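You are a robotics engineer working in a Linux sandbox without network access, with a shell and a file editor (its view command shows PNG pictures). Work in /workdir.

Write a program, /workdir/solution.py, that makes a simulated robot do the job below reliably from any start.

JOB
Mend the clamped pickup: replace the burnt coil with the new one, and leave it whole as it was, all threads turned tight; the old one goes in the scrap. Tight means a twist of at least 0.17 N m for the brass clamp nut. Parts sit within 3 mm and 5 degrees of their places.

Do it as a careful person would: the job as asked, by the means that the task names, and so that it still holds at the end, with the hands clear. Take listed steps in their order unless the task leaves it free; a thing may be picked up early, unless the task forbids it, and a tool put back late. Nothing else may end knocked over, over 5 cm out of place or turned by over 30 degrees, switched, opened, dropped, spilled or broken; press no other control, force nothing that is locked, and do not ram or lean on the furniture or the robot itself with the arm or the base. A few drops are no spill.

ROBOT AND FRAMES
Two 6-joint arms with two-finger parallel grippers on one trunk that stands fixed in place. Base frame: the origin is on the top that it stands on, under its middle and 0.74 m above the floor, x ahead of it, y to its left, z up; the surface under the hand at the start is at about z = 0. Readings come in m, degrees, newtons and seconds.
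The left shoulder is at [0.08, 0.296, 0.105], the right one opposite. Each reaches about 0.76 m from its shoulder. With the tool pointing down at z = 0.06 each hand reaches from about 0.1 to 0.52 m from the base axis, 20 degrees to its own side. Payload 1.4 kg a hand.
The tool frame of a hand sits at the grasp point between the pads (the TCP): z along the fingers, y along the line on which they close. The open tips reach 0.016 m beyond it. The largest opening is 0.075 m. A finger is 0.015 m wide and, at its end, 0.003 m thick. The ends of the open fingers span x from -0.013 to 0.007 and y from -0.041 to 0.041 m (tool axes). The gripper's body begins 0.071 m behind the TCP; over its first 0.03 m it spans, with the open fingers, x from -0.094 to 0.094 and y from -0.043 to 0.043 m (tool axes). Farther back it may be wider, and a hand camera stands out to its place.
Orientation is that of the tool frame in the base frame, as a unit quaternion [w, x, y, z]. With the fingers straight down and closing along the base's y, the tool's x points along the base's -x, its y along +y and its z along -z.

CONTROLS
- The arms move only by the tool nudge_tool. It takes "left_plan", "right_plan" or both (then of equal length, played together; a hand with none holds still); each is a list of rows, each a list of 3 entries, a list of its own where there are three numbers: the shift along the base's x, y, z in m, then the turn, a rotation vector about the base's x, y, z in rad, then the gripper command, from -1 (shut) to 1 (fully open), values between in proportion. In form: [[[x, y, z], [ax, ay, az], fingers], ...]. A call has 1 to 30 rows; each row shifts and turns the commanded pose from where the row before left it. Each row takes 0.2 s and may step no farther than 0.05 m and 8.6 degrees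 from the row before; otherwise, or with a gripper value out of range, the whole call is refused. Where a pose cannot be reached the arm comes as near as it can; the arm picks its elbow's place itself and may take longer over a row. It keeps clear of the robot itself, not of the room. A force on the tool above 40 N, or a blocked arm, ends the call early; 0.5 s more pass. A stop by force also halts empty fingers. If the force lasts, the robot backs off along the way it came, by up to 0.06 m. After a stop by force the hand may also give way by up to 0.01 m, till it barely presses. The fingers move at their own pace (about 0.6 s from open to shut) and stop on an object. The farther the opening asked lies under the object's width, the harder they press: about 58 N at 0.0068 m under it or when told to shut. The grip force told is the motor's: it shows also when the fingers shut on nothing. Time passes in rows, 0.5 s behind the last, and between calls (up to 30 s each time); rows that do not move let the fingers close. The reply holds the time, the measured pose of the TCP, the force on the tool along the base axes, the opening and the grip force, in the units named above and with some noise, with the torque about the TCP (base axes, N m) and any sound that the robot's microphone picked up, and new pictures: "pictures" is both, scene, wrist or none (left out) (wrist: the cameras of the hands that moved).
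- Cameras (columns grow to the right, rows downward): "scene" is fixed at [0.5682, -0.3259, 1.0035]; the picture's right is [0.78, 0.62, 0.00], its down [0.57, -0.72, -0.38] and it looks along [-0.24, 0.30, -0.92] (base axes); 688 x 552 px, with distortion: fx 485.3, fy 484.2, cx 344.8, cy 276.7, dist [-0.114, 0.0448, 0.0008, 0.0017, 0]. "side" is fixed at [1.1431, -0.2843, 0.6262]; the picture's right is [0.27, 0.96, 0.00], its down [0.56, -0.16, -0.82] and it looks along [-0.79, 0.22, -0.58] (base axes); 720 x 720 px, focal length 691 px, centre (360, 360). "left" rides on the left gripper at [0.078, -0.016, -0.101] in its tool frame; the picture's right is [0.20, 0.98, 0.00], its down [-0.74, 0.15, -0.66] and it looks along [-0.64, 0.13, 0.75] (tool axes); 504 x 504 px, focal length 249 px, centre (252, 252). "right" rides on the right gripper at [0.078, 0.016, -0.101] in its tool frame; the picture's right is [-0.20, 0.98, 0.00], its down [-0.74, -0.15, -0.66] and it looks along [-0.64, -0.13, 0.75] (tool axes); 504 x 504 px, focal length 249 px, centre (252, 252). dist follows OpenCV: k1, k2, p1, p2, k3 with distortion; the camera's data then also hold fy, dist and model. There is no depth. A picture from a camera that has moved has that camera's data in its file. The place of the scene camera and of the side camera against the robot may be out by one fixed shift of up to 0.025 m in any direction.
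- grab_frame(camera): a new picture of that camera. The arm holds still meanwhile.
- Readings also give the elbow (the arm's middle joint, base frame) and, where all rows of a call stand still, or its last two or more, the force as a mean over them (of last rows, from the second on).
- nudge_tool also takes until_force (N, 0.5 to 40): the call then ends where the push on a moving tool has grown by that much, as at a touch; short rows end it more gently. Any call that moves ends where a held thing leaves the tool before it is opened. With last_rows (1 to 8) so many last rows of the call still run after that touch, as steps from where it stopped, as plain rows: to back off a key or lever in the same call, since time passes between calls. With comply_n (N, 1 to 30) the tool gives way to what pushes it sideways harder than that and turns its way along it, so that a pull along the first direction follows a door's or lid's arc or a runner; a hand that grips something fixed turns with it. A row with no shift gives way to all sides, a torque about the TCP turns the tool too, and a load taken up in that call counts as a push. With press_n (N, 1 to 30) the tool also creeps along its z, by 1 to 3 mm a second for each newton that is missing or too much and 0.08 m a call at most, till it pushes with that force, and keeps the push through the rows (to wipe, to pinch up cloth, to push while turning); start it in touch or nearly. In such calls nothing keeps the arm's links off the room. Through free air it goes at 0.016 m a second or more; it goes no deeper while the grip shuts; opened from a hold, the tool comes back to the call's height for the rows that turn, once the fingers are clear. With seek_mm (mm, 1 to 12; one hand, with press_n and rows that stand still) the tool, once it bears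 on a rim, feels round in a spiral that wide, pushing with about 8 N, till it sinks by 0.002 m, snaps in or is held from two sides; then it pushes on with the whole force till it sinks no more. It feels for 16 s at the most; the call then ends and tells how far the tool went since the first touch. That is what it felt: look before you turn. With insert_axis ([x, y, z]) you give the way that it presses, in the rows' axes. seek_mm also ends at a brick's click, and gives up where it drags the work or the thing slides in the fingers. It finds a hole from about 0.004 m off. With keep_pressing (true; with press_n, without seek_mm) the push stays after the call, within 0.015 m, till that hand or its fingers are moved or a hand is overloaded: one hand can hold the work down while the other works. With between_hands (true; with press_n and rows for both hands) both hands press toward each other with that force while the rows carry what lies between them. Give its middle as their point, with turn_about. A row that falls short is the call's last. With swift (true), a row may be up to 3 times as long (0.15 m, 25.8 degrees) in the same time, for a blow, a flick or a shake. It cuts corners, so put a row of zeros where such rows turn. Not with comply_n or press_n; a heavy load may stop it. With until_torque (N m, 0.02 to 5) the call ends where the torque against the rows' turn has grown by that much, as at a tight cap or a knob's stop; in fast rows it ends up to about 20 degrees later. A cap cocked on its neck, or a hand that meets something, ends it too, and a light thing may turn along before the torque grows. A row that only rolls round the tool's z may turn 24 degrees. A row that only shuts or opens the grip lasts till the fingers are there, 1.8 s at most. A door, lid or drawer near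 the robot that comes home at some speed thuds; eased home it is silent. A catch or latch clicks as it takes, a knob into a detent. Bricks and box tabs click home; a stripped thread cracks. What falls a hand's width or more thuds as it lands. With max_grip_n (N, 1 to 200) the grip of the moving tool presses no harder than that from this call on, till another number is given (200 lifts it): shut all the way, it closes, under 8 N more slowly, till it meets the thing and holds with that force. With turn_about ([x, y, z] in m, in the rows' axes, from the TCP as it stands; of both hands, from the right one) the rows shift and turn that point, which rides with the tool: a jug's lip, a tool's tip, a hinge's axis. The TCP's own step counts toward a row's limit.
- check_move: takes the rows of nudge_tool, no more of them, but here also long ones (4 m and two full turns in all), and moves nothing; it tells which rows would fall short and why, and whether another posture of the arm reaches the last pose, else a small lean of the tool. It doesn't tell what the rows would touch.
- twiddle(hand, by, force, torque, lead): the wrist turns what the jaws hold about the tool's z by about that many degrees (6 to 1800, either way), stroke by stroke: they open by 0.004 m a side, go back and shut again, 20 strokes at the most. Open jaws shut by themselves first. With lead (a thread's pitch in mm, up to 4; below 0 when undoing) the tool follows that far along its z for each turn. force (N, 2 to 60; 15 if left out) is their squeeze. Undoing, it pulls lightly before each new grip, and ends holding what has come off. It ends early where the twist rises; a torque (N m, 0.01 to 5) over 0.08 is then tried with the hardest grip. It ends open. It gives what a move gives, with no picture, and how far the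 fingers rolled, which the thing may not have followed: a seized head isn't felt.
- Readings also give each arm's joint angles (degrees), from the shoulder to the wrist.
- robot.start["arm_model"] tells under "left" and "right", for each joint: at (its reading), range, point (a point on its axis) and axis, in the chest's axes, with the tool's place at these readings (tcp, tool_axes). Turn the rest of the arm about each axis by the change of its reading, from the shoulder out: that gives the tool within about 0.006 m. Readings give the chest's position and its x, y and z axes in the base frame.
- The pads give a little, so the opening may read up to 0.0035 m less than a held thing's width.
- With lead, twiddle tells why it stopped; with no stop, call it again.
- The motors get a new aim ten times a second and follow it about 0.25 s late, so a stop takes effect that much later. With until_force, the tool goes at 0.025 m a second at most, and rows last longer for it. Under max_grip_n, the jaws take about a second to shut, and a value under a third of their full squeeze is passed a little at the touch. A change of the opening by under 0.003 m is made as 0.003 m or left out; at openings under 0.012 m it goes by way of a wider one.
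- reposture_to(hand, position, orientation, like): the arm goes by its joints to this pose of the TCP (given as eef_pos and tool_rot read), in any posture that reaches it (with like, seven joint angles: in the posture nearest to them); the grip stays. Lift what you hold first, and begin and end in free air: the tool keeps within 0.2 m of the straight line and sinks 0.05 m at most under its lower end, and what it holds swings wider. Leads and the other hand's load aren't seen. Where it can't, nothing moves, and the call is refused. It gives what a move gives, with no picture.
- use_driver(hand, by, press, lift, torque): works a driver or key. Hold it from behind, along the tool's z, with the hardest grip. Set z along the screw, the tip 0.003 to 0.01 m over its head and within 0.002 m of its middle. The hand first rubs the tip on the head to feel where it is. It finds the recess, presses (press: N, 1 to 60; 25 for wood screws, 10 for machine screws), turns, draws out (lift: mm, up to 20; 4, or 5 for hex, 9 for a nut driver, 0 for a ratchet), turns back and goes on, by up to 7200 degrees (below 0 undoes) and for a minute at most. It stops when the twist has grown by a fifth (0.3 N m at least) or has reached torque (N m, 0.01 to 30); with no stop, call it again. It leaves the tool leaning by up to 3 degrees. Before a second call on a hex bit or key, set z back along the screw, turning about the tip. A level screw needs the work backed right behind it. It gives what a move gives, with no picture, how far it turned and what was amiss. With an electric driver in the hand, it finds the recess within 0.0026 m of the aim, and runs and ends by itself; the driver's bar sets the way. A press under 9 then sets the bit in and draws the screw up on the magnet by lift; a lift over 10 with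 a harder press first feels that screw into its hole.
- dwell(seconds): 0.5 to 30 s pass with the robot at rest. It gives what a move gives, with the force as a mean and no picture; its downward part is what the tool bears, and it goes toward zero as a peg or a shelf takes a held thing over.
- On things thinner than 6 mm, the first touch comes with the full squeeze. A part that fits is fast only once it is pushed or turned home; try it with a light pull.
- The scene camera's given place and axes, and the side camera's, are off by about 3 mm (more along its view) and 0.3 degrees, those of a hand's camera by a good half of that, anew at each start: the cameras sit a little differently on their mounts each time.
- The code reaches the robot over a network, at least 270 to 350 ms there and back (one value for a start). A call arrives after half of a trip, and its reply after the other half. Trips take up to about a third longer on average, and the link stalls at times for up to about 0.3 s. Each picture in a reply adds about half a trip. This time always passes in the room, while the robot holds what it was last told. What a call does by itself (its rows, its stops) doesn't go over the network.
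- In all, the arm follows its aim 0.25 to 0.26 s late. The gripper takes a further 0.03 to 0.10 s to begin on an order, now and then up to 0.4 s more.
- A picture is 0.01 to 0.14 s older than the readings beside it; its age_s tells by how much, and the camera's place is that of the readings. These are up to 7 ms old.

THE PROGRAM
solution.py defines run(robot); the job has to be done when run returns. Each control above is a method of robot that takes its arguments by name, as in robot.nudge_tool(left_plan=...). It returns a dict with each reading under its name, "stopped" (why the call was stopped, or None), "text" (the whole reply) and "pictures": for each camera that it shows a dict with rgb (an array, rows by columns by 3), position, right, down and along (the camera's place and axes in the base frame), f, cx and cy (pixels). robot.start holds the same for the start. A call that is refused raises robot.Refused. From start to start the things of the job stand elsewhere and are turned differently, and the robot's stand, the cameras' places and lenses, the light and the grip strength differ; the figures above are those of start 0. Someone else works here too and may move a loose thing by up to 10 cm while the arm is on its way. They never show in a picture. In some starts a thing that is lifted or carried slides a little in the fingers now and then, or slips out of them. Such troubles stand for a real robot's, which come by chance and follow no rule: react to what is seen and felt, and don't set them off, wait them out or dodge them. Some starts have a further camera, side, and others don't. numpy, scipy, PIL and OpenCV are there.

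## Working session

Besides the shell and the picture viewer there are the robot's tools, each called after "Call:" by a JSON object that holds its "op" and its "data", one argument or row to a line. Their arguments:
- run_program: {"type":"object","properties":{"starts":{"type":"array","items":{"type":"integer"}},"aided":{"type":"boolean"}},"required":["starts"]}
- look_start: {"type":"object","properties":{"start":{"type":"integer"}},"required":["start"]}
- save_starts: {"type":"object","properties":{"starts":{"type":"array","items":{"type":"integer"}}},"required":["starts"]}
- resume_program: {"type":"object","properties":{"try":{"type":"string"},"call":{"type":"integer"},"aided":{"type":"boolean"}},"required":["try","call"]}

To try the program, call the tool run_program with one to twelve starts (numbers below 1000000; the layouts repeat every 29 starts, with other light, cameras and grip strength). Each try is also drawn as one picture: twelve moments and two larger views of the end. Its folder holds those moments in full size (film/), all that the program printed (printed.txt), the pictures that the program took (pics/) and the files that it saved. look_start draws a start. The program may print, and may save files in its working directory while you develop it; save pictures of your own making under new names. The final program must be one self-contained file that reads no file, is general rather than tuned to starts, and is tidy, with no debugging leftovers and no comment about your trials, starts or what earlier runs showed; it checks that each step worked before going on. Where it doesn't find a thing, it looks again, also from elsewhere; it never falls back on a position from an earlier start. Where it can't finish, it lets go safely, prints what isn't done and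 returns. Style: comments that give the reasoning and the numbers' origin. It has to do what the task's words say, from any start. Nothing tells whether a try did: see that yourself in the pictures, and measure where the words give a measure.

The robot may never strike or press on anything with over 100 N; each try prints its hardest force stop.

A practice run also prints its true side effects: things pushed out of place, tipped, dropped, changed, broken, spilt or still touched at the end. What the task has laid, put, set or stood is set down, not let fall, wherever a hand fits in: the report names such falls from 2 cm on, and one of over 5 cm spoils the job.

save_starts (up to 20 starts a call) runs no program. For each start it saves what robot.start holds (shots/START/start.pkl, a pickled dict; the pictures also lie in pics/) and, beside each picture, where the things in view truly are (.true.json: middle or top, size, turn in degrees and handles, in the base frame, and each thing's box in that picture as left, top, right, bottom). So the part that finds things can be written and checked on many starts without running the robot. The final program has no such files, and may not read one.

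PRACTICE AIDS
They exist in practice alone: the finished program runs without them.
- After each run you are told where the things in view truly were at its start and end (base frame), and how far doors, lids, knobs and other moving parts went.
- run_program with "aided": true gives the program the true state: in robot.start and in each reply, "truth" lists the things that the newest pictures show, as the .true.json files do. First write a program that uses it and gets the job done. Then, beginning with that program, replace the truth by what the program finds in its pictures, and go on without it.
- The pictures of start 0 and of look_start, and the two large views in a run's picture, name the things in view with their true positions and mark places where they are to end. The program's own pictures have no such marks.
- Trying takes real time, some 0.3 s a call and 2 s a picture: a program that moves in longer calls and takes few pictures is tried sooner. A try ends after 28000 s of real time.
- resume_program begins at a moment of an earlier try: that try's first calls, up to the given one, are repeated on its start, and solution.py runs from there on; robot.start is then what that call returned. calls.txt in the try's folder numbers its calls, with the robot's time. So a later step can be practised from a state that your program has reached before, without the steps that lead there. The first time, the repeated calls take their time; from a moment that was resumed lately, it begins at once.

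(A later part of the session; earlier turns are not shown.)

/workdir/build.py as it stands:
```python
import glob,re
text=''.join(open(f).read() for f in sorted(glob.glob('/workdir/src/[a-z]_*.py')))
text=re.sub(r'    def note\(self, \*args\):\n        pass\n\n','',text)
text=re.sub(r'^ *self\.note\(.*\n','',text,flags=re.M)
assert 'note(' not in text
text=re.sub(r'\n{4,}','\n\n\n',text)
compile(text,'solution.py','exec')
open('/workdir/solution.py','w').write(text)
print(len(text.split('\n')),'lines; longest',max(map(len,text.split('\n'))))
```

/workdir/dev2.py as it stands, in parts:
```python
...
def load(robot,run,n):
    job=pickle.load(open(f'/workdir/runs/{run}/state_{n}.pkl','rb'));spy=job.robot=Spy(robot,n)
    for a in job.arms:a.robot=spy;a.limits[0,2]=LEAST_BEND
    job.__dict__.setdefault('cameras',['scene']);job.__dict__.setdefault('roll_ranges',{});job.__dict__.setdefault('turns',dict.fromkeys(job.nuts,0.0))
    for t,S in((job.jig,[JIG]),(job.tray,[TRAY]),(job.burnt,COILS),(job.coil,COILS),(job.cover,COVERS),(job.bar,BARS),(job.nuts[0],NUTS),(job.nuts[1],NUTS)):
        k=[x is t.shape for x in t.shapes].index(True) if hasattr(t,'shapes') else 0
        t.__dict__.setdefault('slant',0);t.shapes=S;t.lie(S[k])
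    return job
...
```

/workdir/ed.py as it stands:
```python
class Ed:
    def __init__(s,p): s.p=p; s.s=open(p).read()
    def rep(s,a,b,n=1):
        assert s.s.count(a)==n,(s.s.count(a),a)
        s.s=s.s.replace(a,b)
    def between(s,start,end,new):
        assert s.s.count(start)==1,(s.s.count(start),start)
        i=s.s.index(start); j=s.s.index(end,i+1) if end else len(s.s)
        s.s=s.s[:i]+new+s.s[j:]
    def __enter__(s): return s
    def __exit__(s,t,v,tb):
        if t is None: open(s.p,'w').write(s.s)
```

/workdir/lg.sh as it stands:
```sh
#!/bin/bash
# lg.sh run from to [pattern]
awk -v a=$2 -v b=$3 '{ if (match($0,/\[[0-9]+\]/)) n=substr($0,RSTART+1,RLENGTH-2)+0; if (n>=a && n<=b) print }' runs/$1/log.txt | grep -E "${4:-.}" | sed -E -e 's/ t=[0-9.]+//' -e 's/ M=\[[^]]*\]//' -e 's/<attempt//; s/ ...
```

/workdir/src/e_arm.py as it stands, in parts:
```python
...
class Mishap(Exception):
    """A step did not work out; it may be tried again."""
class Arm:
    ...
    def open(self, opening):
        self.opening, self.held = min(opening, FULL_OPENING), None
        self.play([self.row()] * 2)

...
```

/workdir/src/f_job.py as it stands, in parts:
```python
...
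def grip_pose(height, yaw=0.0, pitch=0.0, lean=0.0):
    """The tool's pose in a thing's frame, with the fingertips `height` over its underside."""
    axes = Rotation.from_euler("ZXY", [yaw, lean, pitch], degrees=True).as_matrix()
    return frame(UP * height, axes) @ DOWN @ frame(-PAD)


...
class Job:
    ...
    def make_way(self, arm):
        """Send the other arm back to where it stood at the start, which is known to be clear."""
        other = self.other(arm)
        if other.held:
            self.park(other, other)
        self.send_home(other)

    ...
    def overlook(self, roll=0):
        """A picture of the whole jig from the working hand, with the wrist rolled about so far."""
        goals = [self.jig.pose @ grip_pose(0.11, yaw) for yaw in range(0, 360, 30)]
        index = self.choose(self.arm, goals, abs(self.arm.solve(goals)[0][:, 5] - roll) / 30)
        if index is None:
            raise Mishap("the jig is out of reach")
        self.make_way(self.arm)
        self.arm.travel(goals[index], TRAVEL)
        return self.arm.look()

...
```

```bash
cd /workdir && python3 build.py && grep -n "=== state" runs/036_start203/log.txt; W=260 ./lg.sh 036_start203 960 1046 | tail -120
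```

```text
1730 lines; longest 131
22:=== state 45 0 finding the jig
128:=== state 137 1 taking off the clamp nut
323:=== state 325 2 taking off the clamp nut
354:=== state 359 3 taking off the clamp bar
373:=== state 379 4 taking off the cover
389:=== state 396 5 taking off the burnt coil
447:=== state 450 6 fitting the new coil
517:=== state 499 7 fitting the cover
559:=== state 532 8 fitting the clamp bar
676:=== state 621 9 fitting the clamp nut
933:=== state 833 10 fitting the clamp nut
1083:=== state 964 11 tightening the nuts
[960] twist<draw_up<tighten r p=[ 169.9 -163. 77.6] F=[0.4, 1.6, 0.4] w=0.0222 j7=-85.3 el=134.9
[961] twist<draw_up<tighten r p=[ 169.8 -163. 77.6] F=[0.2, 0.8, 0.6] w=0.0222 j7=-85.1 el=134.9
[962] twist<draw_up<tighten r p=[ 169.8 -163.1 77.6] F=[-1.0, 0.3, 0.9] w=0.0222 j7=-84.9 el=134.9
[963] open<draw_up<tighten r p=[ 168. -163.4 77. ] F=[0.2, -0.1, -0.4] w=0.0462 j7=-81.7 el=134.9
[964] draw_up<tighten r p=[ 167.9 -163.4 101.1] F=[-0.3, -0.7, -0.9] w=0.0462 j7=-81.8 el=129.6
=== state 964 11 tightening the nuts
[966] travel<send_home<make_way r p=[ 399.4 -298.5 114.4] F=[4.0, 0.3, 1.4] w=0.0462 j7=0.3 el=77.0
[969] travel<clasp<take l p=[283.7 -71.3 68.6] F=[-1.6, 4.6, -2.1] w=0.052 j7=-27.5 el=45.4
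 [970] see burnt coil 1.10 at [298.2 -85.4 0.8] yaw 92.3 tilt 6.0
[971] settle<clasp<take l p=[296.8 -82.7 36.4] F=[2.7, -5.1, 0.3] w=0.052 j7=-26.7 el=58.7
 [972] see burnt coil 1.01 at [297.5 -84.6 2.6] yaw 92.4 tilt 4.1
[973] settle<clasp<take l p=[298.6 -81.6 27.4] F=[-0.3, -4.9, 8.8] w=0.0518 j7=-26.8 el=58.1
[974] settle<clasp<take l p=[298.3 -81.7 25.9] F=[-3.0, 0.7, 14.6] w=0.0518 j7=-26.9 el=57.8
[975] settle<clasp<take l p=[298.5 -81.7 26.7] F=[-3.6, 3.3, 8.8] w=0.0518 j7=-26.9 el=56.9
[976] shut<clasp<take l p=[297.7 -81.6 19.8] F=[-0.8, -0.8, 1.2] w=0.0292 j7=-27.3 el=56.9
[977] lift<take<fetch l p=[297.5 -81.6 25.4] F=[-2.3, 4.5, -1.3] w=0.0292 j7=-27.7 el=54.0
 [978] held burnt coil 0.85 at [298. -83.9 7.1] yaw 92.1 tilt 3.7
[980] travel<scrap l p=[301.2 -65.9 102.1] F=[-0.8, 1.9, -2.3] w=0.0 j7=-22.5 el=43.2 STOP5 held thing lef
 MISHAP the burnt coil slipped out of the fingers
[981] open<clear_hands<recover l p=[302.9 -67.4 102.4] F=[-4.1, 6.4, -1.8] w=0.0466 j7=-22.5 el=42.9
[982] check right hand would fall short: row 1, 2, 3 (row 1: the arm would meet the other arm; short by 0.091 m and 17.0 degrees; another posture of the arm reaches the last pose)
[983] check right hand would fall short: row 1, 2, 3 (row 1: the arm would meet the other arm; short by 0.081 m and 9.0 degrees; another posture of the arm reaches the last pose)
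[984] check right hand would fall short: row 1, 2, 3 (row 1: the arm would meet the other arm; short by 0.101 m and 25.0 degrees; another posture of the arm reaches the last pose)
[985] check right hand would fall short: row 1, 2, 3 (row 1: the arm would meet the other arm; short by 0.073 m and 3.0 degrees; another posture of the arm reaches the last pose)
[986] check right hand would fall short: row 1, 2, 3 (row 1: the arm would meet the other arm; short by 0.107 m and 34.0 degrees; another posture of the arm reaches the last pose)
[987] check right hand would fall short: row 1, 2, 3 (row 1: the arm would meet the other arm; short by 0.068 m and 3.0 degrees; another posture of the arm reaches the last pose)
[988] check right hand would fall short: row 1, 2, 3 (row 1: the arm would meet the other arm; short by 0.11 m and 44.0 degrees; another posture of the arm reaches the last pose)
[989] check right hand would fall short: row 1, 2, 3 (row 1: the arm would meet the other arm; short by 0.071 m and 8.0 degrees; another posture of the arm reaches the last pose)
[990] check right hand would fall short: row 1, 2, 3 (row 1: the arm would meet the other arm; short by 0.106 m and 52.0 degrees; another posture of the arm reaches the last pose)
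 MISHAP the jig is out of reach
[991] check right hand would fall short: row 1, 2, 3 (row 1: the arm would meet the other arm; short by 0.091 m and 17.0 degrees; another posture of the arm reaches the last pose)
[992] check right hand would fall short: row 1, 2, 3 (row 1: the arm would meet the other arm; short by 0.081 m and 9.0 degrees; another posture of the arm reaches the last pose)
[993] check right hand would fall short: row 1, 2, 3 (row 1: the arm would meet the other arm; short by 0.101 m and 25.0 degrees; another posture of the arm reaches the last pose)
[994] check right hand would fall short: row 1, 2, 3 (row 1: the arm would meet the other arm; short by 0.073 m and 3.0 degrees; another posture of the arm reaches the last pose)
[995] check right hand would fall short: row 1, 2, 3 (row 1: the arm would meet the other arm; short by 0.107 m and 34.0 degrees; another posture of the arm reaches the last pose)
[996] check right hand would fall short: row 1, 2, 3 (row 1: the arm would meet the other arm; short by 0.068 m and 3.0 degrees; another posture of the arm reaches the last pose)
[997] check right hand would fall short: row 1, 2, 3 (row 1: the arm would meet the other arm; short by 0.11 m and 44.0 degrees; another posture of the arm reaches the last pose)
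[998] check right hand would fall short: row 1, 2, 3 (row 1: the arm would meet the other arm; short by 0.071 m and 8.0 degrees; another posture of the arm reaches the last pose)
[999] check right hand would fall short: row 1, 2, 3 (row 1: the arm would meet the other arm; short by 0.106 m and 52.0 degrees; another posture of the arm reaches the last pose)
 MISHAP the jig is out of reach
[1000] check right hand would fall short: row 1, 2, 3 (row 1: the arm would meet the other arm; short by 0.091 m and 17.0 degrees; another posture of the arm reaches the last pose)
[1001] check right hand would fall short: row 1, 2, 3 (row 1: the arm would meet the other arm; short by 0.081 m and 9.0 degrees; another posture of the arm reaches the last pose)
[1002] check right hand would fall short: row 1, 2, 3 (row 1: the arm would meet the other arm; short by 0.101 m and 25.0 degrees; another posture of the arm reaches the last pose)
[1003] check right hand would fall short: row 1, 2, 3 (row 1: the arm would meet the other arm; short by 0.073 m and 3.0 degrees; another posture of the arm reaches the last pose)
[1004] check right hand would fall short: row 1, 2, 3 (row 1: the arm would meet the other arm; short by 0.107 m and 34.0 degrees; another posture of the arm reaches the last pose)
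[1005] check right hand would fall short: row 1, 2, 3 (row 1: the arm would meet the other arm; short by 0.068 m and 3.0 degrees; another posture of the arm reaches the last pose)
[1006] check right hand would fall short: row 1, 2, 3 (row 1: the arm would meet the other arm; short by 0.11 m and 44.0 degrees; another posture of the arm reaches the last pose)
[1007] check right hand would fall short: row 1, 2, 3 (row 1: the arm would meet the other arm; short by 0.071 m and 8.0 degrees; another posture of the arm reaches the last pose)
[1008] check right hand would fall short: row 1, 2, 3 (row 1: the arm would meet the other arm; short by 0.106 m and 52.0 degrees; another posture of the arm reaches the last pose)
 MISHAP the jig is out of reach
[1009] check right hand would fall short: row 1, 2, 3 (row 1: the arm would meet the other arm; short by 0.091 m and 17.0 degrees; another posture of the arm reaches the last pose)
[1010] check right hand would fall short: row 1, 2, 3 (row 1: the arm would meet the other arm; short by 0.081 m and 9.0 degrees; another posture of the arm reaches the last pose)
[1011] check right hand would fall short: row 1, 2, 3 (row 1: the arm would meet the other arm; short by 0.101 m and 25.0 degrees; another posture of the arm reaches the last pose)
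[1012] check right hand would fall short: row 1, 2, 3 (row 1: the arm would meet the other arm; short by 0.073 m and 3.0 degrees; another posture of the arm reaches the last pose)
[1013] check right hand would fall short: row 1, 2, 3 (row 1: the arm would meet the other arm; short by 0.107 m and 34.0 degrees; another posture of the arm reaches the last pose)
[1014] check right hand would fall short: row 1, 2, 3 (row 1: the arm would meet the other arm; short by 0.068 m and 3.0 degrees; another posture of the arm reaches the last pose)
[1015] check right hand would fall short: row 1, 2, 3 (row 1: the arm would meet the other arm; short by 0.11 m and 44.0 degrees; another posture of the arm reaches the last pose)
[1016] check right hand would fall short: row 1, 2, 3 (row 1: the arm would meet the other arm; short by 0.071 m and 8.0 degrees; another posture of the arm reaches the last pose)
[1017] check right hand would fall short: row 1, 2, 3 (row 1: the arm would meet the other arm; short by 0.106 m and 52.0 degrees; another posture of the arm reaches the last pose)
 MISHAP the jig is out of reach
[1018] check right hand would fall short: row 1, 2, 3 (row 1: the arm would meet the other arm; short by 0.091 m and 17.0 degrees; another posture of the arm reaches the last pose)
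[1019] check right hand would fall short: row 1, 2, 3 (row 1: the arm would meet the other arm; short by 0.081 m and 9.0 degrees; another posture of the arm reaches the last pose)
[1020] check right hand would fall short: row 1, 2, 3 (row 1: the arm would meet the other arm; short by 0.101 m and 25.0 degrees; another posture of the arm reaches the last pose)
[1021] check right hand would fall short: row 1, 2, 3 (row 1: the arm would meet the other arm; short by 0.073 m and 3.0 degrees; another posture of the arm reaches the last pose)
[1022] check right hand would fall short: row 1, 2, 3 (row 1: the arm would meet the other arm; short by 0.107 m and 34.0 degrees; another posture of the arm reaches the last pose)
[1023] check right hand would fall short: row 1, 2, 3 (row 1: the arm would meet the other arm; short by 0.068 m and 3.0 degrees; another posture of the arm reaches the last pose)
[1024] check right hand would fall short: row 1, 2, 3 (row 1: the arm would meet the other arm; short by 0.11 m and 44.0 degrees; another posture of the arm reaches the last pose)
[1025] check right hand would fall short: row 1, 2, 3 (row 1: the arm would meet the other arm; short by 0.071 m and 8.0 degrees; another posture of the arm reaches the last pose)
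[1026] check right hand would fall short: row 1, 2, 3 (row 1: the arm would meet the other arm; short by 0.106 m and 52.0 degrees; another posture of the arm reaches the last pose)
 MISHAP the jig is out of reach
[1027] check right hand would fall short: row 1, 2, 3 (row 1: the arm would meet the other arm; short by 0.091 m and 17.0 degrees; another posture of the arm reaches the last pose)
[1028] check right hand would fall short: row 1, 2, 3 (row 1: the arm would meet the other arm; short by 0.081 m and 9.0 degrees; another posture of the arm reaches the last pose)
[1029] check right hand would fall short: row 1, 2, 3 (row 1: the arm would meet the other arm; short by 0.101 m and 25.0 degrees; another posture of the arm reaches the last pose)
[1030] check right hand would fall short: row 1, 2, 3 (row 1: the arm would meet the other arm; short by 0.073 m and 3.0 degrees; another posture of the arm reaches the last pose)
[1031] check right hand would fall short: row 1, 2, 3 (row 1: the arm would meet the other arm; short by 0.107 m and 34.0 degrees; another posture of the arm reaches the last pose)
[1032] check right hand would fall short: row 1, 2, 3 (row 1: the arm would meet the other arm; short by 0.068 m and 3.0 degrees; another posture of the arm reaches the last pose)
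[1033] check right hand would fall short: row 1, 2, 3 (row 1: the arm would meet the other arm; short by 0.11 m and 44.0 degrees; another posture of the arm reaches the last pose)
[1034] check right hand would fall short: row 1, 2, 3 (row 1: the arm would meet the other arm; short by 0.071 m and 8.0 degrees; another posture of the arm reaches the last pose)
[1035] check right hand would fall short: row 1, 2, 3 (row 1: the arm would meet the other arm; short by 0.106 m and 52.0 degrees; another posture of the arm reaches the last pose)
 MISHAP the jig is out of reach
[1036] check right hand would fall short: row 1, 2, 3 (row 1: the arm would meet the other arm; short by 0.091 m and 17.0 degrees; another posture of the arm reaches the last pose)
[1037] check right hand would fall short: row 1, 2, 3 (row 1: the arm would meet the other arm; short by 0.081 m and 9.0 degrees; another posture of the arm reaches the last pose)
[1038] check right hand would fall short: row 1, 2, 3 (row 1: the arm would meet the other arm; short by 0.101 m and 25.0 degrees; another posture of the arm reaches the last pose)
[1039] check right hand would fall short: row 1, 2, 3 (row 1: the arm would meet the other arm; short by 0.073 m and 3.0 degrees; another posture of the arm reaches the last pose)
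[1040] check right hand would fall short: row 1, 2, 3 (row 1: the arm would meet the other arm; short by 0.107 m and 34.0 degrees; another posture of the arm reaches the last pose)
[1041] check right hand would fall short: row 1, 2, 3 (row 1: the arm would meet the other arm; short by 0.068 m and 3.0 degrees; another posture of the arm reaches the last pose)
[1042] check right hand would fall short: row 1, 2, 3 (row 1: the arm would meet the other arm; short by 0.11 m and 44.0 degrees; another posture of the arm reaches the last pose)
[1043] check right hand would fall short: row 1, 2, 3 (row 1: the arm would meet the other arm; short by 0.071 m and 8.0 degrees; another posture of the arm reaches the last pose)
[1044] check right hand would fall short: row 1, 2, 3 (row 1: the arm would meet the other arm; short by 0.106 m and 52.0 degrees; another posture of the arm reaches the last pose)
 MISHAP the jig is out of reach
Traceback (most recent call last):
 File "/workdir/dev2.py", line 71, in full
 if first<=k<=last: job.step=k;job.attempt(step,*parts);tell(job,'jig',*[p.name.split()[-1] for p in parts]);save(job,f'{k} {name}')
 ~~~~~~~~~~~^^^^^^^^^^^^^
 File "/workdir/src/f_job.py", line 950, in attempt
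 self.recover()
 ~~~~~~~~~~~~^^
 File "/workdir/src/f_job.py", line 944, in recover
 self.trace(part)
 ~~~~~~~~~~^^^^^^
 File "/workdir/src/f_job.py", line 924, in trace
 view = self.overlook(roll)
 File "/workdir/src/f_job.py", line 561, in overlook
 raise Mishap("the jig is out of reach")
core.Mishap: the jig is out of reach
[1045] travel<send_home<withdraw l p=[297.7 242. 123.3] F=[2.5, -0.4, 0.3] w=0.0466 j7=10.8 el=101.4
```

View /workdir/runs/036_start203/film.png

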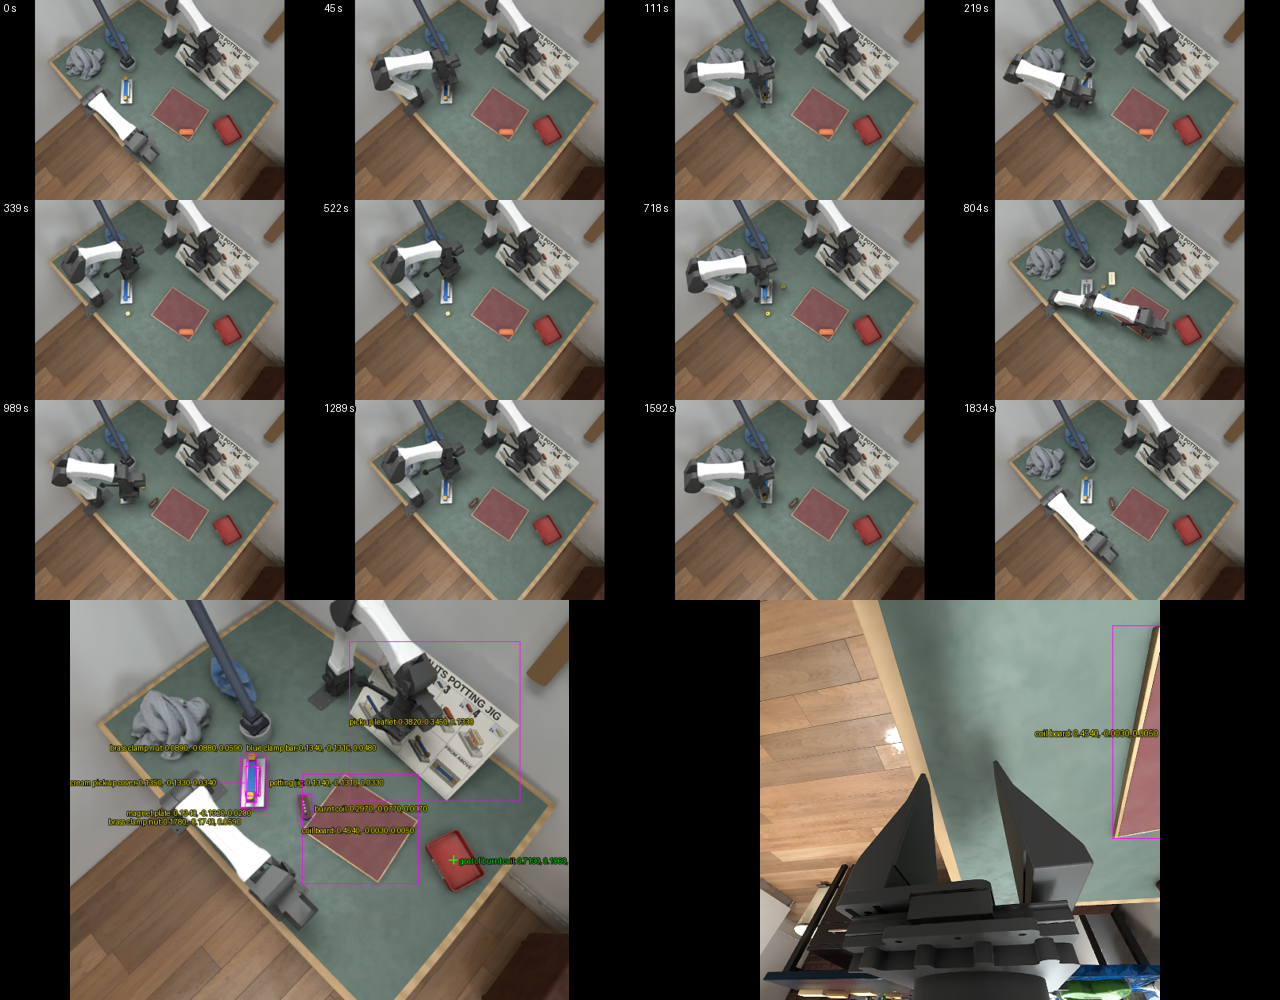

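```bash
cd /workdir && python3 - <<'EOF'
from ed import Ed
with Ed('src/f_job.py') as e:
    e.rep('''        goals = [self.jig.pose @ grip_pose(0.11, yaw) for yaw in range(0, 360, 30)]
''','''        self.make_way(self.arm)
        goals = [self.jig.pose @ grip_pose(0.11, yaw) for yaw in range(0, 360, 30)]
''')
    e.rep('''            raise Mishap("the jig is out of reach")
        self.make_way(self.arm)
''','''            raise Mishap("the jig is out of reach")
''')
EOF
sed -n '/def overlook/,/return self.arm.look/p' src/f_job.py
python3 - <<'EOF'
L=[l.split() for l in open('/workdir/runs/035_start203/calls.txt')]
s={'grab_frame':'g','check_move':'c','nudge_tool':'n'}
t=''.join(s.get(l[3],'?') for l in L)
for i in range(0,len(t),100): print(i+1,L[i][1],t[i:i+100])
EOF
ls runs/035_start203/pics | grep png | tail -12; ls runs/035_start203/pics | grep scene.png; cat mont.py
```

```text
    def overlook(self, roll=0):
        """A picture of the whole jig from the working hand, with the wrist rolled about so far."""
        self.make_way(self.arm)
        goals = [self.jig.pose @ grip_pose(0.11, yaw) for yaw in range(0, 360, 30)]
        index = self.choose(self.arm, goals, abs(self.arm.solve(goals)[0][:, 5] - roll) / 30)
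        if index is None:
            raise Mishap("the jig is out of reach")
        self.arm.travel(goals[index], TRAVEL)
        return self.arm.look()
1 0.2 gcngcngcnngngngcngngngcnngngnnnnngnnnnngnnnnngnnnnngnnnnngnnnnnnngnnnnnngnnnnngnnnnngnnnnngnnnnngnnn
101 293.1 nngnnnnnggcngnnngccccccccccccccccccccccccngngnnnnngnnnnngnnnnnngnnnnngnnnnnnngnnnnngnnnnngnnnnngnnnn
201 459.9 nngnnnnngnnnnnngnnnnnnnngnnnnngnnnnngnnnnngnnnnnnngnnnnngnnnnngnnnnngnnnnngnnnnngnnnnngnnnnngnnnggcn
301 676.8 gnnngcngnngnnnnnggcngnnngcngngnnnggcngnnngcngngnnnggcngnnnnnggccngnnngnnnnnnggcngnnngccngngnnnngcngn
401 833.5 nnngngnngccngngnnnngcngnnnngnngnnnngngnngccngngnnngcngnnnngngnngccngngnnngcngnnnngngnnnngnnnngnnngng
501 962.3 nnnngnngngnnnnngnnnngnnngngnngngngnnnnnngnnnnngnnnnngnnnnngnnnnngnnnnnngnnnnnngnnnnngnnnnnngccngngnn
601 1189.0 ngcnncngccngngnnnggcngnnnccnccnccnccngnngnnnngccnncngccngnngnnnngcccccccccccccccccccccccccngnnnngnnn
701 1315.3 ngngnngngngnnnnnngnnnnnngnnnnngnnnnngnnnnnngnnnnnngnnnnnngnnnnnngnnnnnnngnnnnngnnnnngnnnnnngnnnnnngn
801 1531.0 nnnngnnnnngnnnnngcngnnnnnnngnnnnnnnnnngnnnnnnnngnnnnnnnngnnnnnnnngnnnnnnngnnnnnnnnngnnnnnnnnnnnnnnnn
901 1760.1 gnnnnnnnnnnnnnnnnnnnnnnnnnnnnnnnnnnnnnnnnnnnngnnnnnnnnnnnnnnnnnnnnnnnnnnnnngnnnnnnnnnnnnnngnccngnngn
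1001 1893.9 nnngcngccngcngnnnnnngnn
861_right.png
867_right.png
873_right.png
876_right.png
885_right.png
896_right.png
905_right.png
914_right.png
924_right.png
932_right.png
942_right.png
960_right.png
000_scene.png
001_scene.png
1051_scene.png
140_scene.png
342_scene.png
362_scene.png
379_scene.png
396_scene.png
406_scene.png
422_scene.png
671_scene.png
import sys,cv2,numpy as np
def mont(files,out,cols=3,w=None,labels=None):
    ims=[]
    for i,f in enumerate(files):
        im=cv2.imread(f) if isinstance(f,str) else f.copy()
        if w: im=cv2.resize(im,(w,int(im.shape[0]*w/im.shape[1])),interpolation=cv2.INTER_AREA if w<im.shape[1] else cv2.INTER_CUBIC)
        if labels: cv2.putText(im,str(labels[i]),(5,18),0,0.6,(0,255,255),2)
        ims.append(im)
    H=max(i.shape[0] for i in ims);W=max(i.shape[1] for i in ims)
    rows=(len(ims)+cols-1)//cols
    M=np.zeros((rows*H,cols*W,3),np.uint8)
    for k,i in enumerate(ims): M[k//cols*H:k//cols*H+i.shape[0],k%cols*W:k%cols*W+i.shape[1]]=i
    cv2.imwrite(out,M)
if __name__=='__main__':
    mont(sys.argv[4:],sys.argv[1],int(sys.argv[2]),int(sys.argv[3]),[f.split('/')[-1] for f in sys.argv[4:]])
```

```bash
cd /workdir && grep -n -B14 "MISHAP the hand was stopped over" runs/036_start203/log.txt | cut -c1-330; grep -n -B5 -A30 "MISHAP the clamp bar slipped" runs/036_start203/log.txt | cut -c1-200
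```

```text
738-      rise 5.999999999999998 6.0
739-[669] settle<grip_nut<run_down t=1237.3 r p=[ 70.4 -73.3  83.4] F=[-0.1, -0.1, 0.7] M=[0.01, -0.01, -0.01] w=0.0466 j7=-96.7 el=127.0
740-[670] shut<grip_nut<run_down t=1239.9 r p=[ 70.8 -74.   83.1] F=[-0.7, -2.5, -0.8] M=[0.16, 0.06, 0.04] w=0.0239 j7=-96.6 el=127.1
741-[671] sweep<run_down<put_on t=1241.8 r p=[ 70.2 -74.7  81.3] F=[-0.2, -3.6, 1.4] M=[0.25, -0.01, 0.07] w=0.0238 j7=-67.7 el=123.3 right hand out of reach, approached as far as the arm can: row 5 (row 5: the arm would meet the robot's body; short by 0.001 m and 8.0 degrees)
742-[672] open<run_down<put_on t=1243.2 r p=[ 70.  -74.6  81.1] F=[0.3, -2.0, 0.7] M=[-0.04, 0.0, 0.01] w=0.0468 j7=-67.4 el=123.3
743-[673] sweep<run_down<put_on t=1245.1 r p=[ 70.8 -72.6  83.8] F=[-0.9, 1.2, 0.2] M=[0.0, 0.04, -0.01] w=0.0468 j7=-96.3 el=127.2
744-   [674] see jig 0.75 at [ 120.  -136.2    0.4] yaw 135.5 tilt 0.4
745-   [674] fitted clamp nut 0.89 at [ 74.8 -92.3  59.5] yaw 135.5 tilt 0.1 rel [61.8  0.1 59.5 -0.1 -0.  -0. ]
746-      rise 5.999999999999998 5.918483011867756
747-[675] settle<grip_nut<run_down t=1247.0 r p=[ 69.8 -74.4  83.6] F=[0.3, -0.4, -0.3] M=[-0.01, -0.01, -0.01] w=0.0468 j7=-96.4 el=127.0
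748-[676] shut<grip_nut<run_down t=1249.3 r p=[ 70.2 -74.5  83.7] F=[-0.3, -2.6, 0.5] M=[0.27, -0.05, -0.02] w=0.0226 j7=-96.5 el=127.1
749-[677] sweep<run_down<put_on t=1251.2 r p=[ 69.7 -75.   82.1] F=[1.3, 0.5, -0.3] M=[-0.14, 0.04, 0.04] w=0.0226 j7=-64.9 el=123.1 right hand out of reach, approached as far as the arm can: row 5 (row 5: the arm would meet the robot's body; short by 0.001 m and 6.0 degrees)
750-[678] open<run_down<put_on t=1252.7 r p=[ 68.9 -75.5  81.9] F=[-0.7, 0.7, 0.6] M=[-0.02, 0.0, 0.0] w=0.0466 j7=-64.6 el=122.8
751-[679] sweep<run_down<put_on t=1253.7 r p=[ 68.9 -75.3  81.9] F=[0.6, 1.1, -0.4] M=[0.0, -0.02, 0.0] w=0.0466 j7=-65.0 el=122.8 right hand out of reach, approached as far as the arm can: row 1 (row 1: the arm would meet the robot's body; short by 0.001 m and 6.0 degrees)
752:      MISHAP the hand was stopped over the nut
329-[332] settle<clasp<take t=687.0 r p=[ 119.  -117.9   63.3] F=[-0.3, 0.4, 0.5] M=[0.01, -0.01, -0.03] w=0.0438 j7=-52.9 el=131.3
330-[333] settle<clasp<take t=688.3 r p=[ 119.9 -117.1   63.8] F=[-0.3, -0.1, -1.0] M=[0.0, 0.01, 0.0] w=0.0438 j7=-52.9 el=130.7
331-[334] settle<clasp<take t=689.8 r p=[ 119.  -116.7   64.7] F=[0.8, -1.9, -0.6] M=[-0.01, -0.01, 0.02] w=0.0438 j7=-52.7 el=130.6
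332-[335] shut<clasp<take t=692.0 r p=[ 119.  -117.1   64.7] F=[0.5, -0.1, 0.2] M=[-0.07, 0.01, -0.01] w=0.0214 j7=-52.7 el=130.6
333-[336] lift<take<take_off t=694.4 r p=[ 120.  -116.3   92.7] F=[-0.7, 2.3, 0.8] M=[-0.01, 0.01, -0.03] w=0.0052 j7=-52.9 el=124.7 stopped in row 7 (right hand): the held thing left the tool; the co
334:      MISHAP the clamp bar slipped out of the fingers
335-[337] open<clear_hands<recover t=695.9 r p=[ 119.9 -116.2   92.8] F=[0.1, 0.6, 0.8] M=[0.01, -0.03, 0.01] w=0.046 j7=-52.9 el=124.7
336-[338] clear_hands<recover<attempt t=697.3 r p=[ 119.9 -115.7  106.9] F=[0.7, 0.7, -2.0] M=[0.03, 0.01, 0.01] w=0.046 j7=-53.0 el=121.5
337-[340] travel<overlook<trace t=700.8 r p=[ 120.1 -118.5  129.8] F=[0.0, -0.8, 0.0] M=[0.0, 0.03, 0.07] w=0.046 j7=-3.2 el=113.6
338-   [341] see jig 0.66 at [ 118.8 -135.1    0. ] yaw 135.8 tilt 0.2
339-   [341] see clamp bar 1.14 at [ 119.5 -135.2   51.7] yaw 135.2 tilt 12.2
340-[344] travel<clasp<take t=706.0 r p=[ 124.4 -121.4  124.2] F=[-0.1, 1.1, 0.7] M=[-0.02, 0.01, -0.03] w=0.043 j7=-61.3 el=121.5
341-   [345] see clamp bar 1.16 at [ 119.4 -135.1   50.4] yaw 135.2 tilt 13.3
342-[346] settle<clasp<take t=709.2 r p=[ 124.5 -120.5   91.6] F=[-0.8, -0.1, 1.4] M=[-0.07, -0.01, 0.0] w=0.043 j7=-63.2 el=129.3
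343-   [347] see clamp bar 1.14 at [ 119.3 -135.1   49. ] yaw 135.5 tilt 14.5
344-[348] settle<clasp<take t=712.4 r p=[ 125.4 -120.3   72.6] F=[-2.5, -0.9, -1.2] M=[-0.05, -0.02, -0.02] w=0.043 j7=-64.0 el=133.8
345-[349] shut<clasp<take t=714.6 r p=[ 125.  -120.1   72.7] F=[-0.4, 0.9, -0.1] M=[-0.04, 0.01, 0.02] w=0.0214 j7=-64.2 el=133.9
346-[350] lift<take<fetch t=716.9 r p=[ 125.2 -120.2   98.2] F=[0.2, -0.1, -1.8] M=[0.03, 0.01, 0.0] w=0.0214 j7=-64.4 el=128.2
347-   [351] held clamp bar 0.87 at [ 119.2 -134.5   74.3] yaw 135.6 tilt 14.7
348-[354] travel<park<take_off t=721.6 r p=[ 243.8 -102.    45.6] F=[-0.4, -0.4, -0.1] M=[0.02, 0.01, 0.04] w=0.0214 j7=-57.7 el=119.4
349-   [355] held clamp bar 0.87 at [ 235.9 -119.1   24.9] yaw 113.3 tilt 0.9
350-[356] touch_down<park<take_off t=725.3 r p=[ 249.7 -102.7   19.8] F=[-2.6, -0.6, 2.3] M=[0.15, 0.06, 0.04] w=0.0214 j7=-57.9 el=122.3
351-[357] open<let_go<park t=726.8 r p=[ 249.5 -103.    18.7] F=[-1.3, -1.0, -0.2] M=[0.0, 0.03, -0.01] w=0.0434 j7=-57.9 el=122.2
352-[358] let_go<park<take_off t=728.7 r p=[ 250.2 -103.    56.4] F=[-0.1, -1.0, -1.6] M=[0.03, 0.02, 0.0] w=0.0434 j7=-58.0 el=116.3
353-   [359] see clamp bar 1.17 at [ 241.1 -120.3    0.2] yaw 112.5 tilt 0.2
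354-=== state 359 3 taking off the clamp bar
355-[361] travel<clasp<take t=732.3 r p=[ 117.5 -118.8  100.7] F=[0.4, 0.6, 0.3] M=[-0.01, 0.01, 0.06] w=0.0604 j7=-52.3 el=123.7
356-   [362] see jig 0.89 at [ 119.3 -135.7    0.3] yaw 135.9 tilt 0.4
357-[363] settle<clasp<take t=734.5 r p=[ 118.9 -116.9   71.3] F=[-0.2, 0.4, 0.8] M=[-0.03, -0.02, -0.05] w=0.0604 j7=-52.6 el=129.2
358-   [364] see jig 0.84 at [ 119.1 -136.     0.4] yaw 135.7 tilt 0.4
359-[365] settle<clasp<take t=736.7 r p=[ 119.2 -117.4   46.8] F=[-0.1, -0.1, 1.1] M=[-0.02, -0.03, 0.0] w=0.0604 j7=-53.1 el=134.1
360-[366] settle<clasp<take t=738.0 r p=[ 118.4 -117.6   46.9] F=[-0.5, 1.2, -0.5] M=[0.02, -0.05, 0.0] w=0.0604 j7=-52.7 el=134.3
361-[367] shut<clasp<take t=740.2 r p=[ 117.2 -117.4   46.8] F=[0.7, 0.8, -0.8] M=[0.02, -0.01, -0.01] w=0.0371 j7=-52.8 el=134.1
362-[368] lift<take<take_off t=742.2 r p=[ 115.7 -117.2   62.8] F=[0.4, 0.5, -0.5] M=[0.02, 0.04, 0.03] w=0.0371 j7=-52.5 el=131.2
363-   [369] held cover 0.87 at [ 116.4 -135.6   42.3] yaw 136.4 tilt 2.2
364-   [369] see jig 0.92 at [ 118.5 -135.9   -0.8] yaw 136.1 tilt 0.1
```

```bash
cd /workdir && ls runs/035_start203/pics | grep png | sort -n | tail -9; sed -n '620,640p;1000,1023p' runs/035_start203/calls.txt; cat > stub_text.py <<'EOF'
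def run(robot):
    print(robot.start["text"])
EOF
cp stub_text.py solution.py; cd runs/035_start203/pics; python3 /workdir/mont.py /workdir/m_tray203.png 3 504 $(ls | grep png | sort -n | tail -6)
```

```text
1036_right.png
1051_scene.png
1056_left.png
1059_left.png
1064_left.png
1067_left.png
1071_left.png
1074_left.png
1081_left.png
620 1220.6 s check_move
621 1224.7 s nudge_tool
622 1225.1 s grab_frame
623 1228.6 s nudge_tool
624 1230.1 s nudge_tool
625 1232.4 s nudge_tool
626 1233.5 s check_move
627 1234.2 s check_move
628 1235.7 s nudge_tool
629 1236.8 s check_move
630 1237.4 s check_move
631 1238.5 s nudge_tool
632 1239.6 s check_move
633 1240.2 s check_move
634 1241.2 s nudge_tool
635 1242.3 s check_move
636 1242.9 s check_move
637 1246.0 s nudge_tool
638 1246.4 s grab_frame
639 1249.1 s nudge_tool
640 1250.3 s nudge_tool
1000 1892.6 s nudge_tool
1001 1893.9 s nudge_tool
1002 1896.7 s nudge_tool
1003 1898.3 s nudge_tool
1004 1898.7 s grab_frame
1005 1900.1 s check_move
1006 1905.0 s nudge_tool
1007 1905.5 s grab_frame
1008 1907.1 s check_move
1009 1907.5 s check_move
1010 1909.9 s nudge_tool
1011 1910.3 s grab_frame
1012 1912.3 s check_move
1013 1914.6 s nudge_tool
1014 1914.9 s grab_frame
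1015 1916.7 s nudge_tool
1016 1919.6 s nudge_tool
1017 1921.4 s nudge_tool
1018 1923.2 s nudge_tool
1019 1924.6 s nudge_tool
1020 1926.9 s nudge_tool
1021 1927.3 s grab_frame
1022 1929.2 s nudge_tool
1023 1933.5 s nudge_tool
```

View /workdir/m_tray203.png

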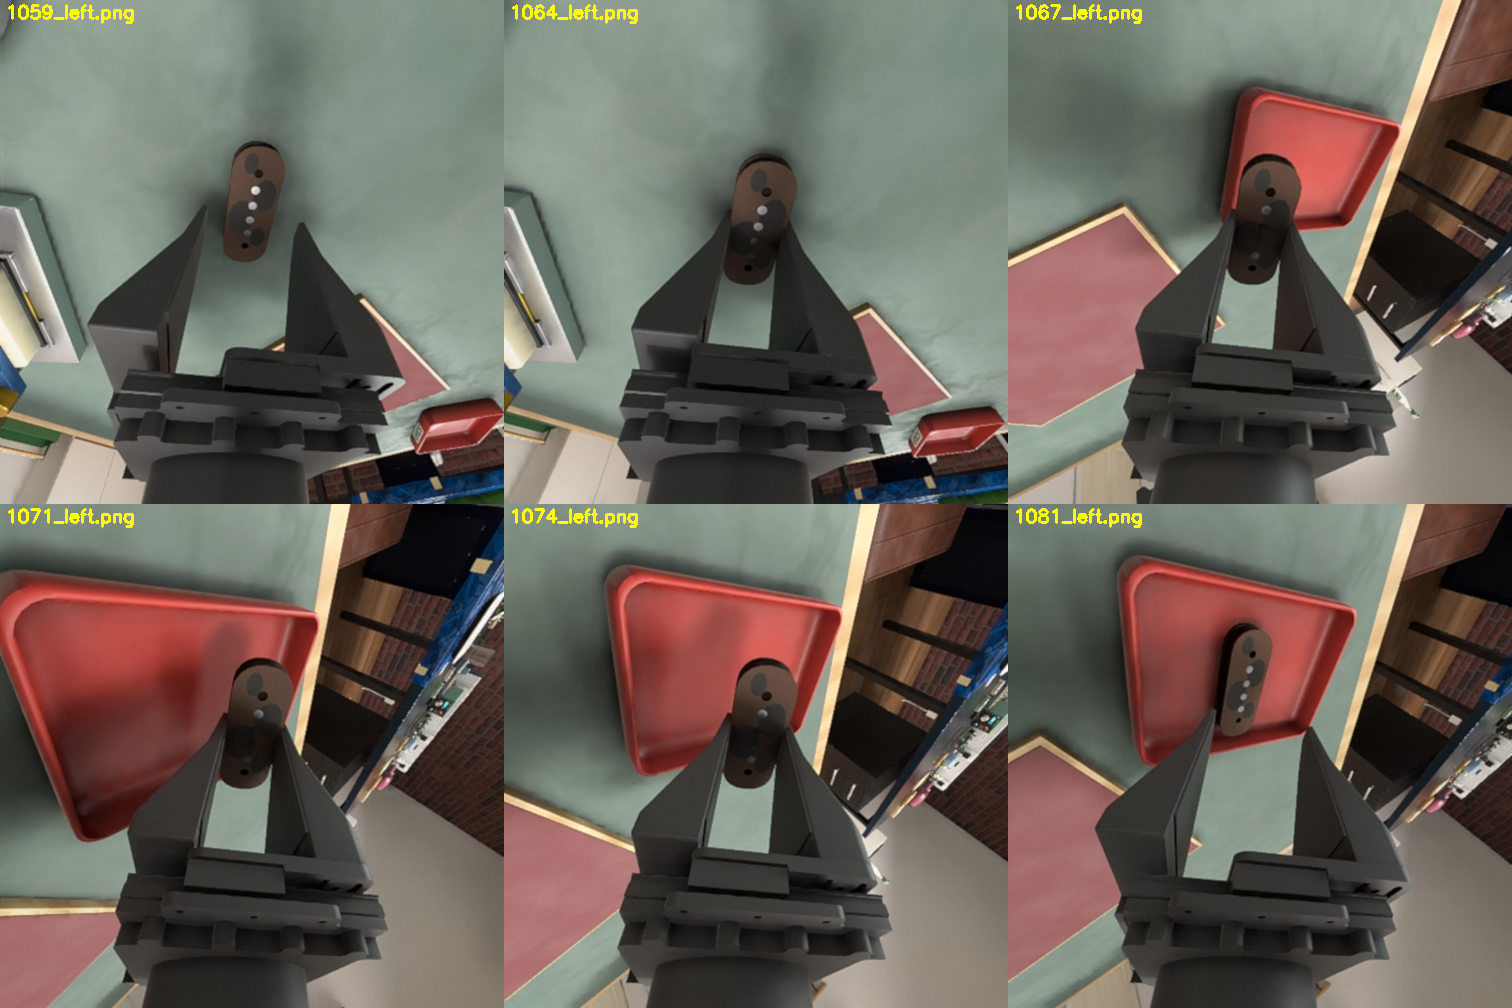

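Call:
{"op": "resume_program", "data": {
  "try": "runs/035_start203",
  "call": 628
}}

```text
start 203: the program ran to its end; ended at 1236 s after 0 calls; force stops 0; side effects: none; picture: runs/037_start203/film.png
truly, at the start (base frame, m): potting jig middle [0.134, -0.131, 0.033], turned -43.0 degrees; magnet plate middle [0.134, -0.131, 0.028], turned -43.0 degrees; new coil middle [0.553, -0.064, 0.016], turned 44.0 degrees; cream pickup cover middle [0.134, -0.131, 0.034], turned -43.0 degrees; blue clamp bar middle [0.134, -0.131, 0.048], turned -43.0 degrees; brass clamp nut middle [0.089, -0.089, 0.059], turned -43.0 degrees; brass clamp nut middle [0.18, -0.173, 0.059], turned -43.0 degrees; scrap top [0.713, 0.106, 0.004], turned -20.0 degrees; pickup leaflet middle [0.382, 0.345, 0.133], turned -3.0 degrees; coil board middle [0.454, -0.003, 0.005], turned 9.0 degrees; scrap tray middle [0.713, 0.106, 0.013], turned -20.0 degrees
truly, at the end (base frame, m): potting jig middle [0.134, -0.133, 0.033], turned -44.0 degrees; magnet plate middle [0.134, -0.133, 0.028], turned -44.0 degrees; new coil middle [0.134, -0.133, 0.032], turned 136.0 degrees; cream pickup cover middle [0.133, -0.132, 0.034], turned -44.0 degrees; blue clamp bar middle [0.135, -0.133, 0.048], turned -44.0 degrees; brass clamp nut middle [0.182, -0.051, 0.006], turned 45.0 degrees; brass clamp nut middle [0.178, -0.176, 0.06], turned -171.0 degrees; burnt coil middle [0.179, 0.051, 0.007], turned -43.0 degrees; scrap top [0.713, 0.106, 0.004], turned -20.0 degrees; pickup leaflet middle [0.382, 0.345, 0.133], turned -3.0 degrees; coil board middle [0.454, -0.003, 0.005], turned 9.0 degrees; blue cloth middle [-0.193, 0.066, 0.019], its own corners [[-0.18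, 0.016, 0.001], [-0.105, 0.078, 0.001], [-0.126, 0.085, 0.063], [-0.331, 0.106, 0.001]], 24% lying open; grey t-shirt middle [-0.206, -0.185, 0.041], its own corners (two of the hem, then the upper outer ends) [[-0.25, -0.321, 0.002], [-0.224, -0.185, 0.001], [-0.129, -0.271, 0.003], [-0.285, -0.255, 0.001]], the middle of its top edge [-0.197, -0.046, 0.009], 13% lying open; scrap tray middle [0.713, 0.106, 0.013], turned -20.0 degrees
time_s: 1235.7
left_eef_pos: [0.301, 0.2416, 0.1226]
left_tool_rot: [0.003, 0.003, 1.0, -0.003]
left_contact_force: [-0.6, 0.4, -0.4]
left_wrist_torque: [0.01, 0.03, -0.03]
left_gripper_width: 0.075
left_finger_force: 0.0
left_joint angles: [11.5, 3.7, 0.0, 101.3, 74.6, 89.7, 11.2]
left_elbow: [0.0961, 0.2931, 0.3681]
right_eef_pos: [0.2078, -0.0511, 0.095]
right_tool_rot: [-0.187, -0.518, 0.746, 0.375]
right_contact_force: [1.3, 1.0, -0.5]
right_wrist_torque: [0.18, -0.18, 0.0]
right_gripper_width: 0.0468
right_finger_force: 0.0
right_joint angles: [39.6, 27.9, 0.0, 90.3, 85.3, 45.0, -39.8]
right_elbow: [0.17, -0.209, 0.3381]
right hand out of reach, approached as far as the arm can: row 1 (row 1: joint 4 at its end (1 is at the shoulder); short by 0.005 m and 0.0 degrees)
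right joints allow a turn about the tool's z of: [160.0, -30.0]
chest position: [-0.0001, -0.0, 0.1052]
chest axes: [[1.0, 0.0, 0.0], [0.0, 1.0, 0.0], [0.0, 0.0, 1.0]]
```

```bash
cd /workdir && for n in 1067 1071 1074 1081; do python3 -c "
import json;d=json.load(open('runs/035_start203/pics/${n}_left.json'));print($n,{k:d[k] for k in ('position','along','down')})"; done; python3 - <<'EOF'
import pickle,glob
f=sorted(glob.glob('/workdir/shots/*/start.pkl'))[0]
s=pickle.load(open(f,'rb'));print(s['arm_model']['right']['range'])
EOF
```

```text
1067 {'position': [0.5936, 0.2233, 0.184], 'along': [0.2812, -0.7603, -0.5856], 'down': [-0.3915, -0.648, 0.6534]}
1071 {'position': [0.6573, 0.1962, 0.1212], 'along': [0.4358, -0.8093, -0.3939], 'down': [-0.5983, -0.5874, 0.5449]}
1074 {'position': [0.6375, 0.2023, 0.151], 'along': [0.3729, -0.7906, -0.4856], 'down': [-0.5244, -0.6113, 0.5927]}
1081 {'position': [0.6131, 0.2092, 0.1537], 'along': [0.3344, -0.795, -0.5063], 'down': [-0.4842, -0.6057, 0.6314]}
[[-148.0, 173.0], [-88.0, 118.0], [0.0, 0.0], [2.0, 175.0], [-88.0, 88.0], [2.0, 178.0], [-118.0, 118.0]]
```

Call:
{"op": "resume_program", "data": {
  "try": "runs/035_start203",
  "call": 1010
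}}

```text
start 203: the program ran to its end; ended at 1942 s after 0 calls; force stops 1, the hardest at 40 N; side effects: none; picture: runs/038_start203/film.png
truly, at the start (base frame, m): potting jig middle [0.134, -0.131, 0.033], turned -43.0 degrees; magnet plate middle [0.134, -0.131, 0.028], turned -43.0 degrees; new coil middle [0.553, -0.064, 0.016], turned 44.0 degrees; cream pickup cover middle [0.134, -0.131, 0.034], turned -43.0 degrees; blue clamp bar middle [0.134, -0.131, 0.048], turned -43.0 degrees; brass clamp nut middle [0.089, -0.089, 0.059], turned -43.0 degrees; brass clamp nut middle [0.18, -0.173, 0.059], turned -43.0 degrees; scrap top [0.713, 0.106, 0.004], turned -20.0 degrees; pickup leaflet middle [0.382, 0.345, 0.133], turned -3.0 degrees; coil board middle [0.454, -0.003, 0.005], turned 9.0 degrees; scrap tray middle [0.713, 0.106, 0.013], turned -20.0 degrees
truly, at the end (base frame, m): potting jig middle [0.129, -0.133, 0.033], turned -41.0 degrees; magnet plate middle [0.13, -0.133, 0.028], turned -41.0 degrees; cream pickup cover middle [0.13, -0.132, 0.034], turned -42.0 degrees; blue clamp bar middle [0.129, -0.133, 0.048], turned -42.0 degrees; brass clamp nut middle [0.026, -0.152, 0.006], turned -6.0 degrees; brass clamp nut middle [0.176, -0.174, 0.059], turned -49.0 degrees; burnt coil middle [0.179, 0.051, 0.007], turned -43.0 degrees; scrap top [0.713, 0.106, 0.004], turned -20.0 degrees; scrap tray middle [0.713, 0.106, 0.013], turned -20.0 degrees; coil board middle [0.454, -0.003, 0.005], turned 9.0 degrees; pickup leaflet middle [0.382, 0.345, 0.133], turned -3.0 degrees; grey t-shirt middle [-0.206, -0.185, 0.041], its own corners (two of the hem, then the upper outer ends) [[-0.25, -0.321, 0.002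], [-0.224, -0.185, 0.001], [-0.129, -0.271, 0.003], [-0.285, -0.255, 0.001]], the middle of its top edge [-0.197, -0.046, 0.009], 13% lying open
time_s: 1941.9
left_eef_pos: [0.6003, 0.0465, 0.1285]
left_tool_rot: [0.267, 0.704, 0.65, 0.106]
left_contact_force: [-2.3, 2.0, -2.8]
left_wrist_torque: [0.05, 0.05, 0.04]
left_gripper_width: 0.0
left_finger_force: 0.0
left_joint angles: [29.6, 67.2, 0.0, 5.4, 74.1, 92.2, -65.6]
left_elbow: [0.2891, 0.1699, 0.2069]
right_eef_pos: [0.1938, -0.1721, 0.1477]
right_tool_rot: [-0.021, 0.701, 0.712, 0.036]
right_contact_force: [-0.5, 0.0, -0.2]
right_wrist_torque: [0.03, 0.02, -0.02]
right_gripper_width: 0.0468
right_finger_force: 0.0
right_joint angles: [28.4, -27.8, 0.0, 121.3, 83.3, 86.5, 117.5]
right_elbow: [-0.031, -0.349, 0.3387]
left joints allow a turn about the tool's z of: [0.0, 0.0]
chest position: [-0.0001, -0.0, 0.1052]
chest axes: [[1.0, 0.0, 0.0], [0.0, 1.0, 0.0], [0.0, 0.0, 1.0]]
stops so far: 1, the hardest at 40 N
stopped in row 7 (left hand): the force on the tool passed its limit at 40 N (the readings are from after the stop); the commanded pose is now the measured one
```

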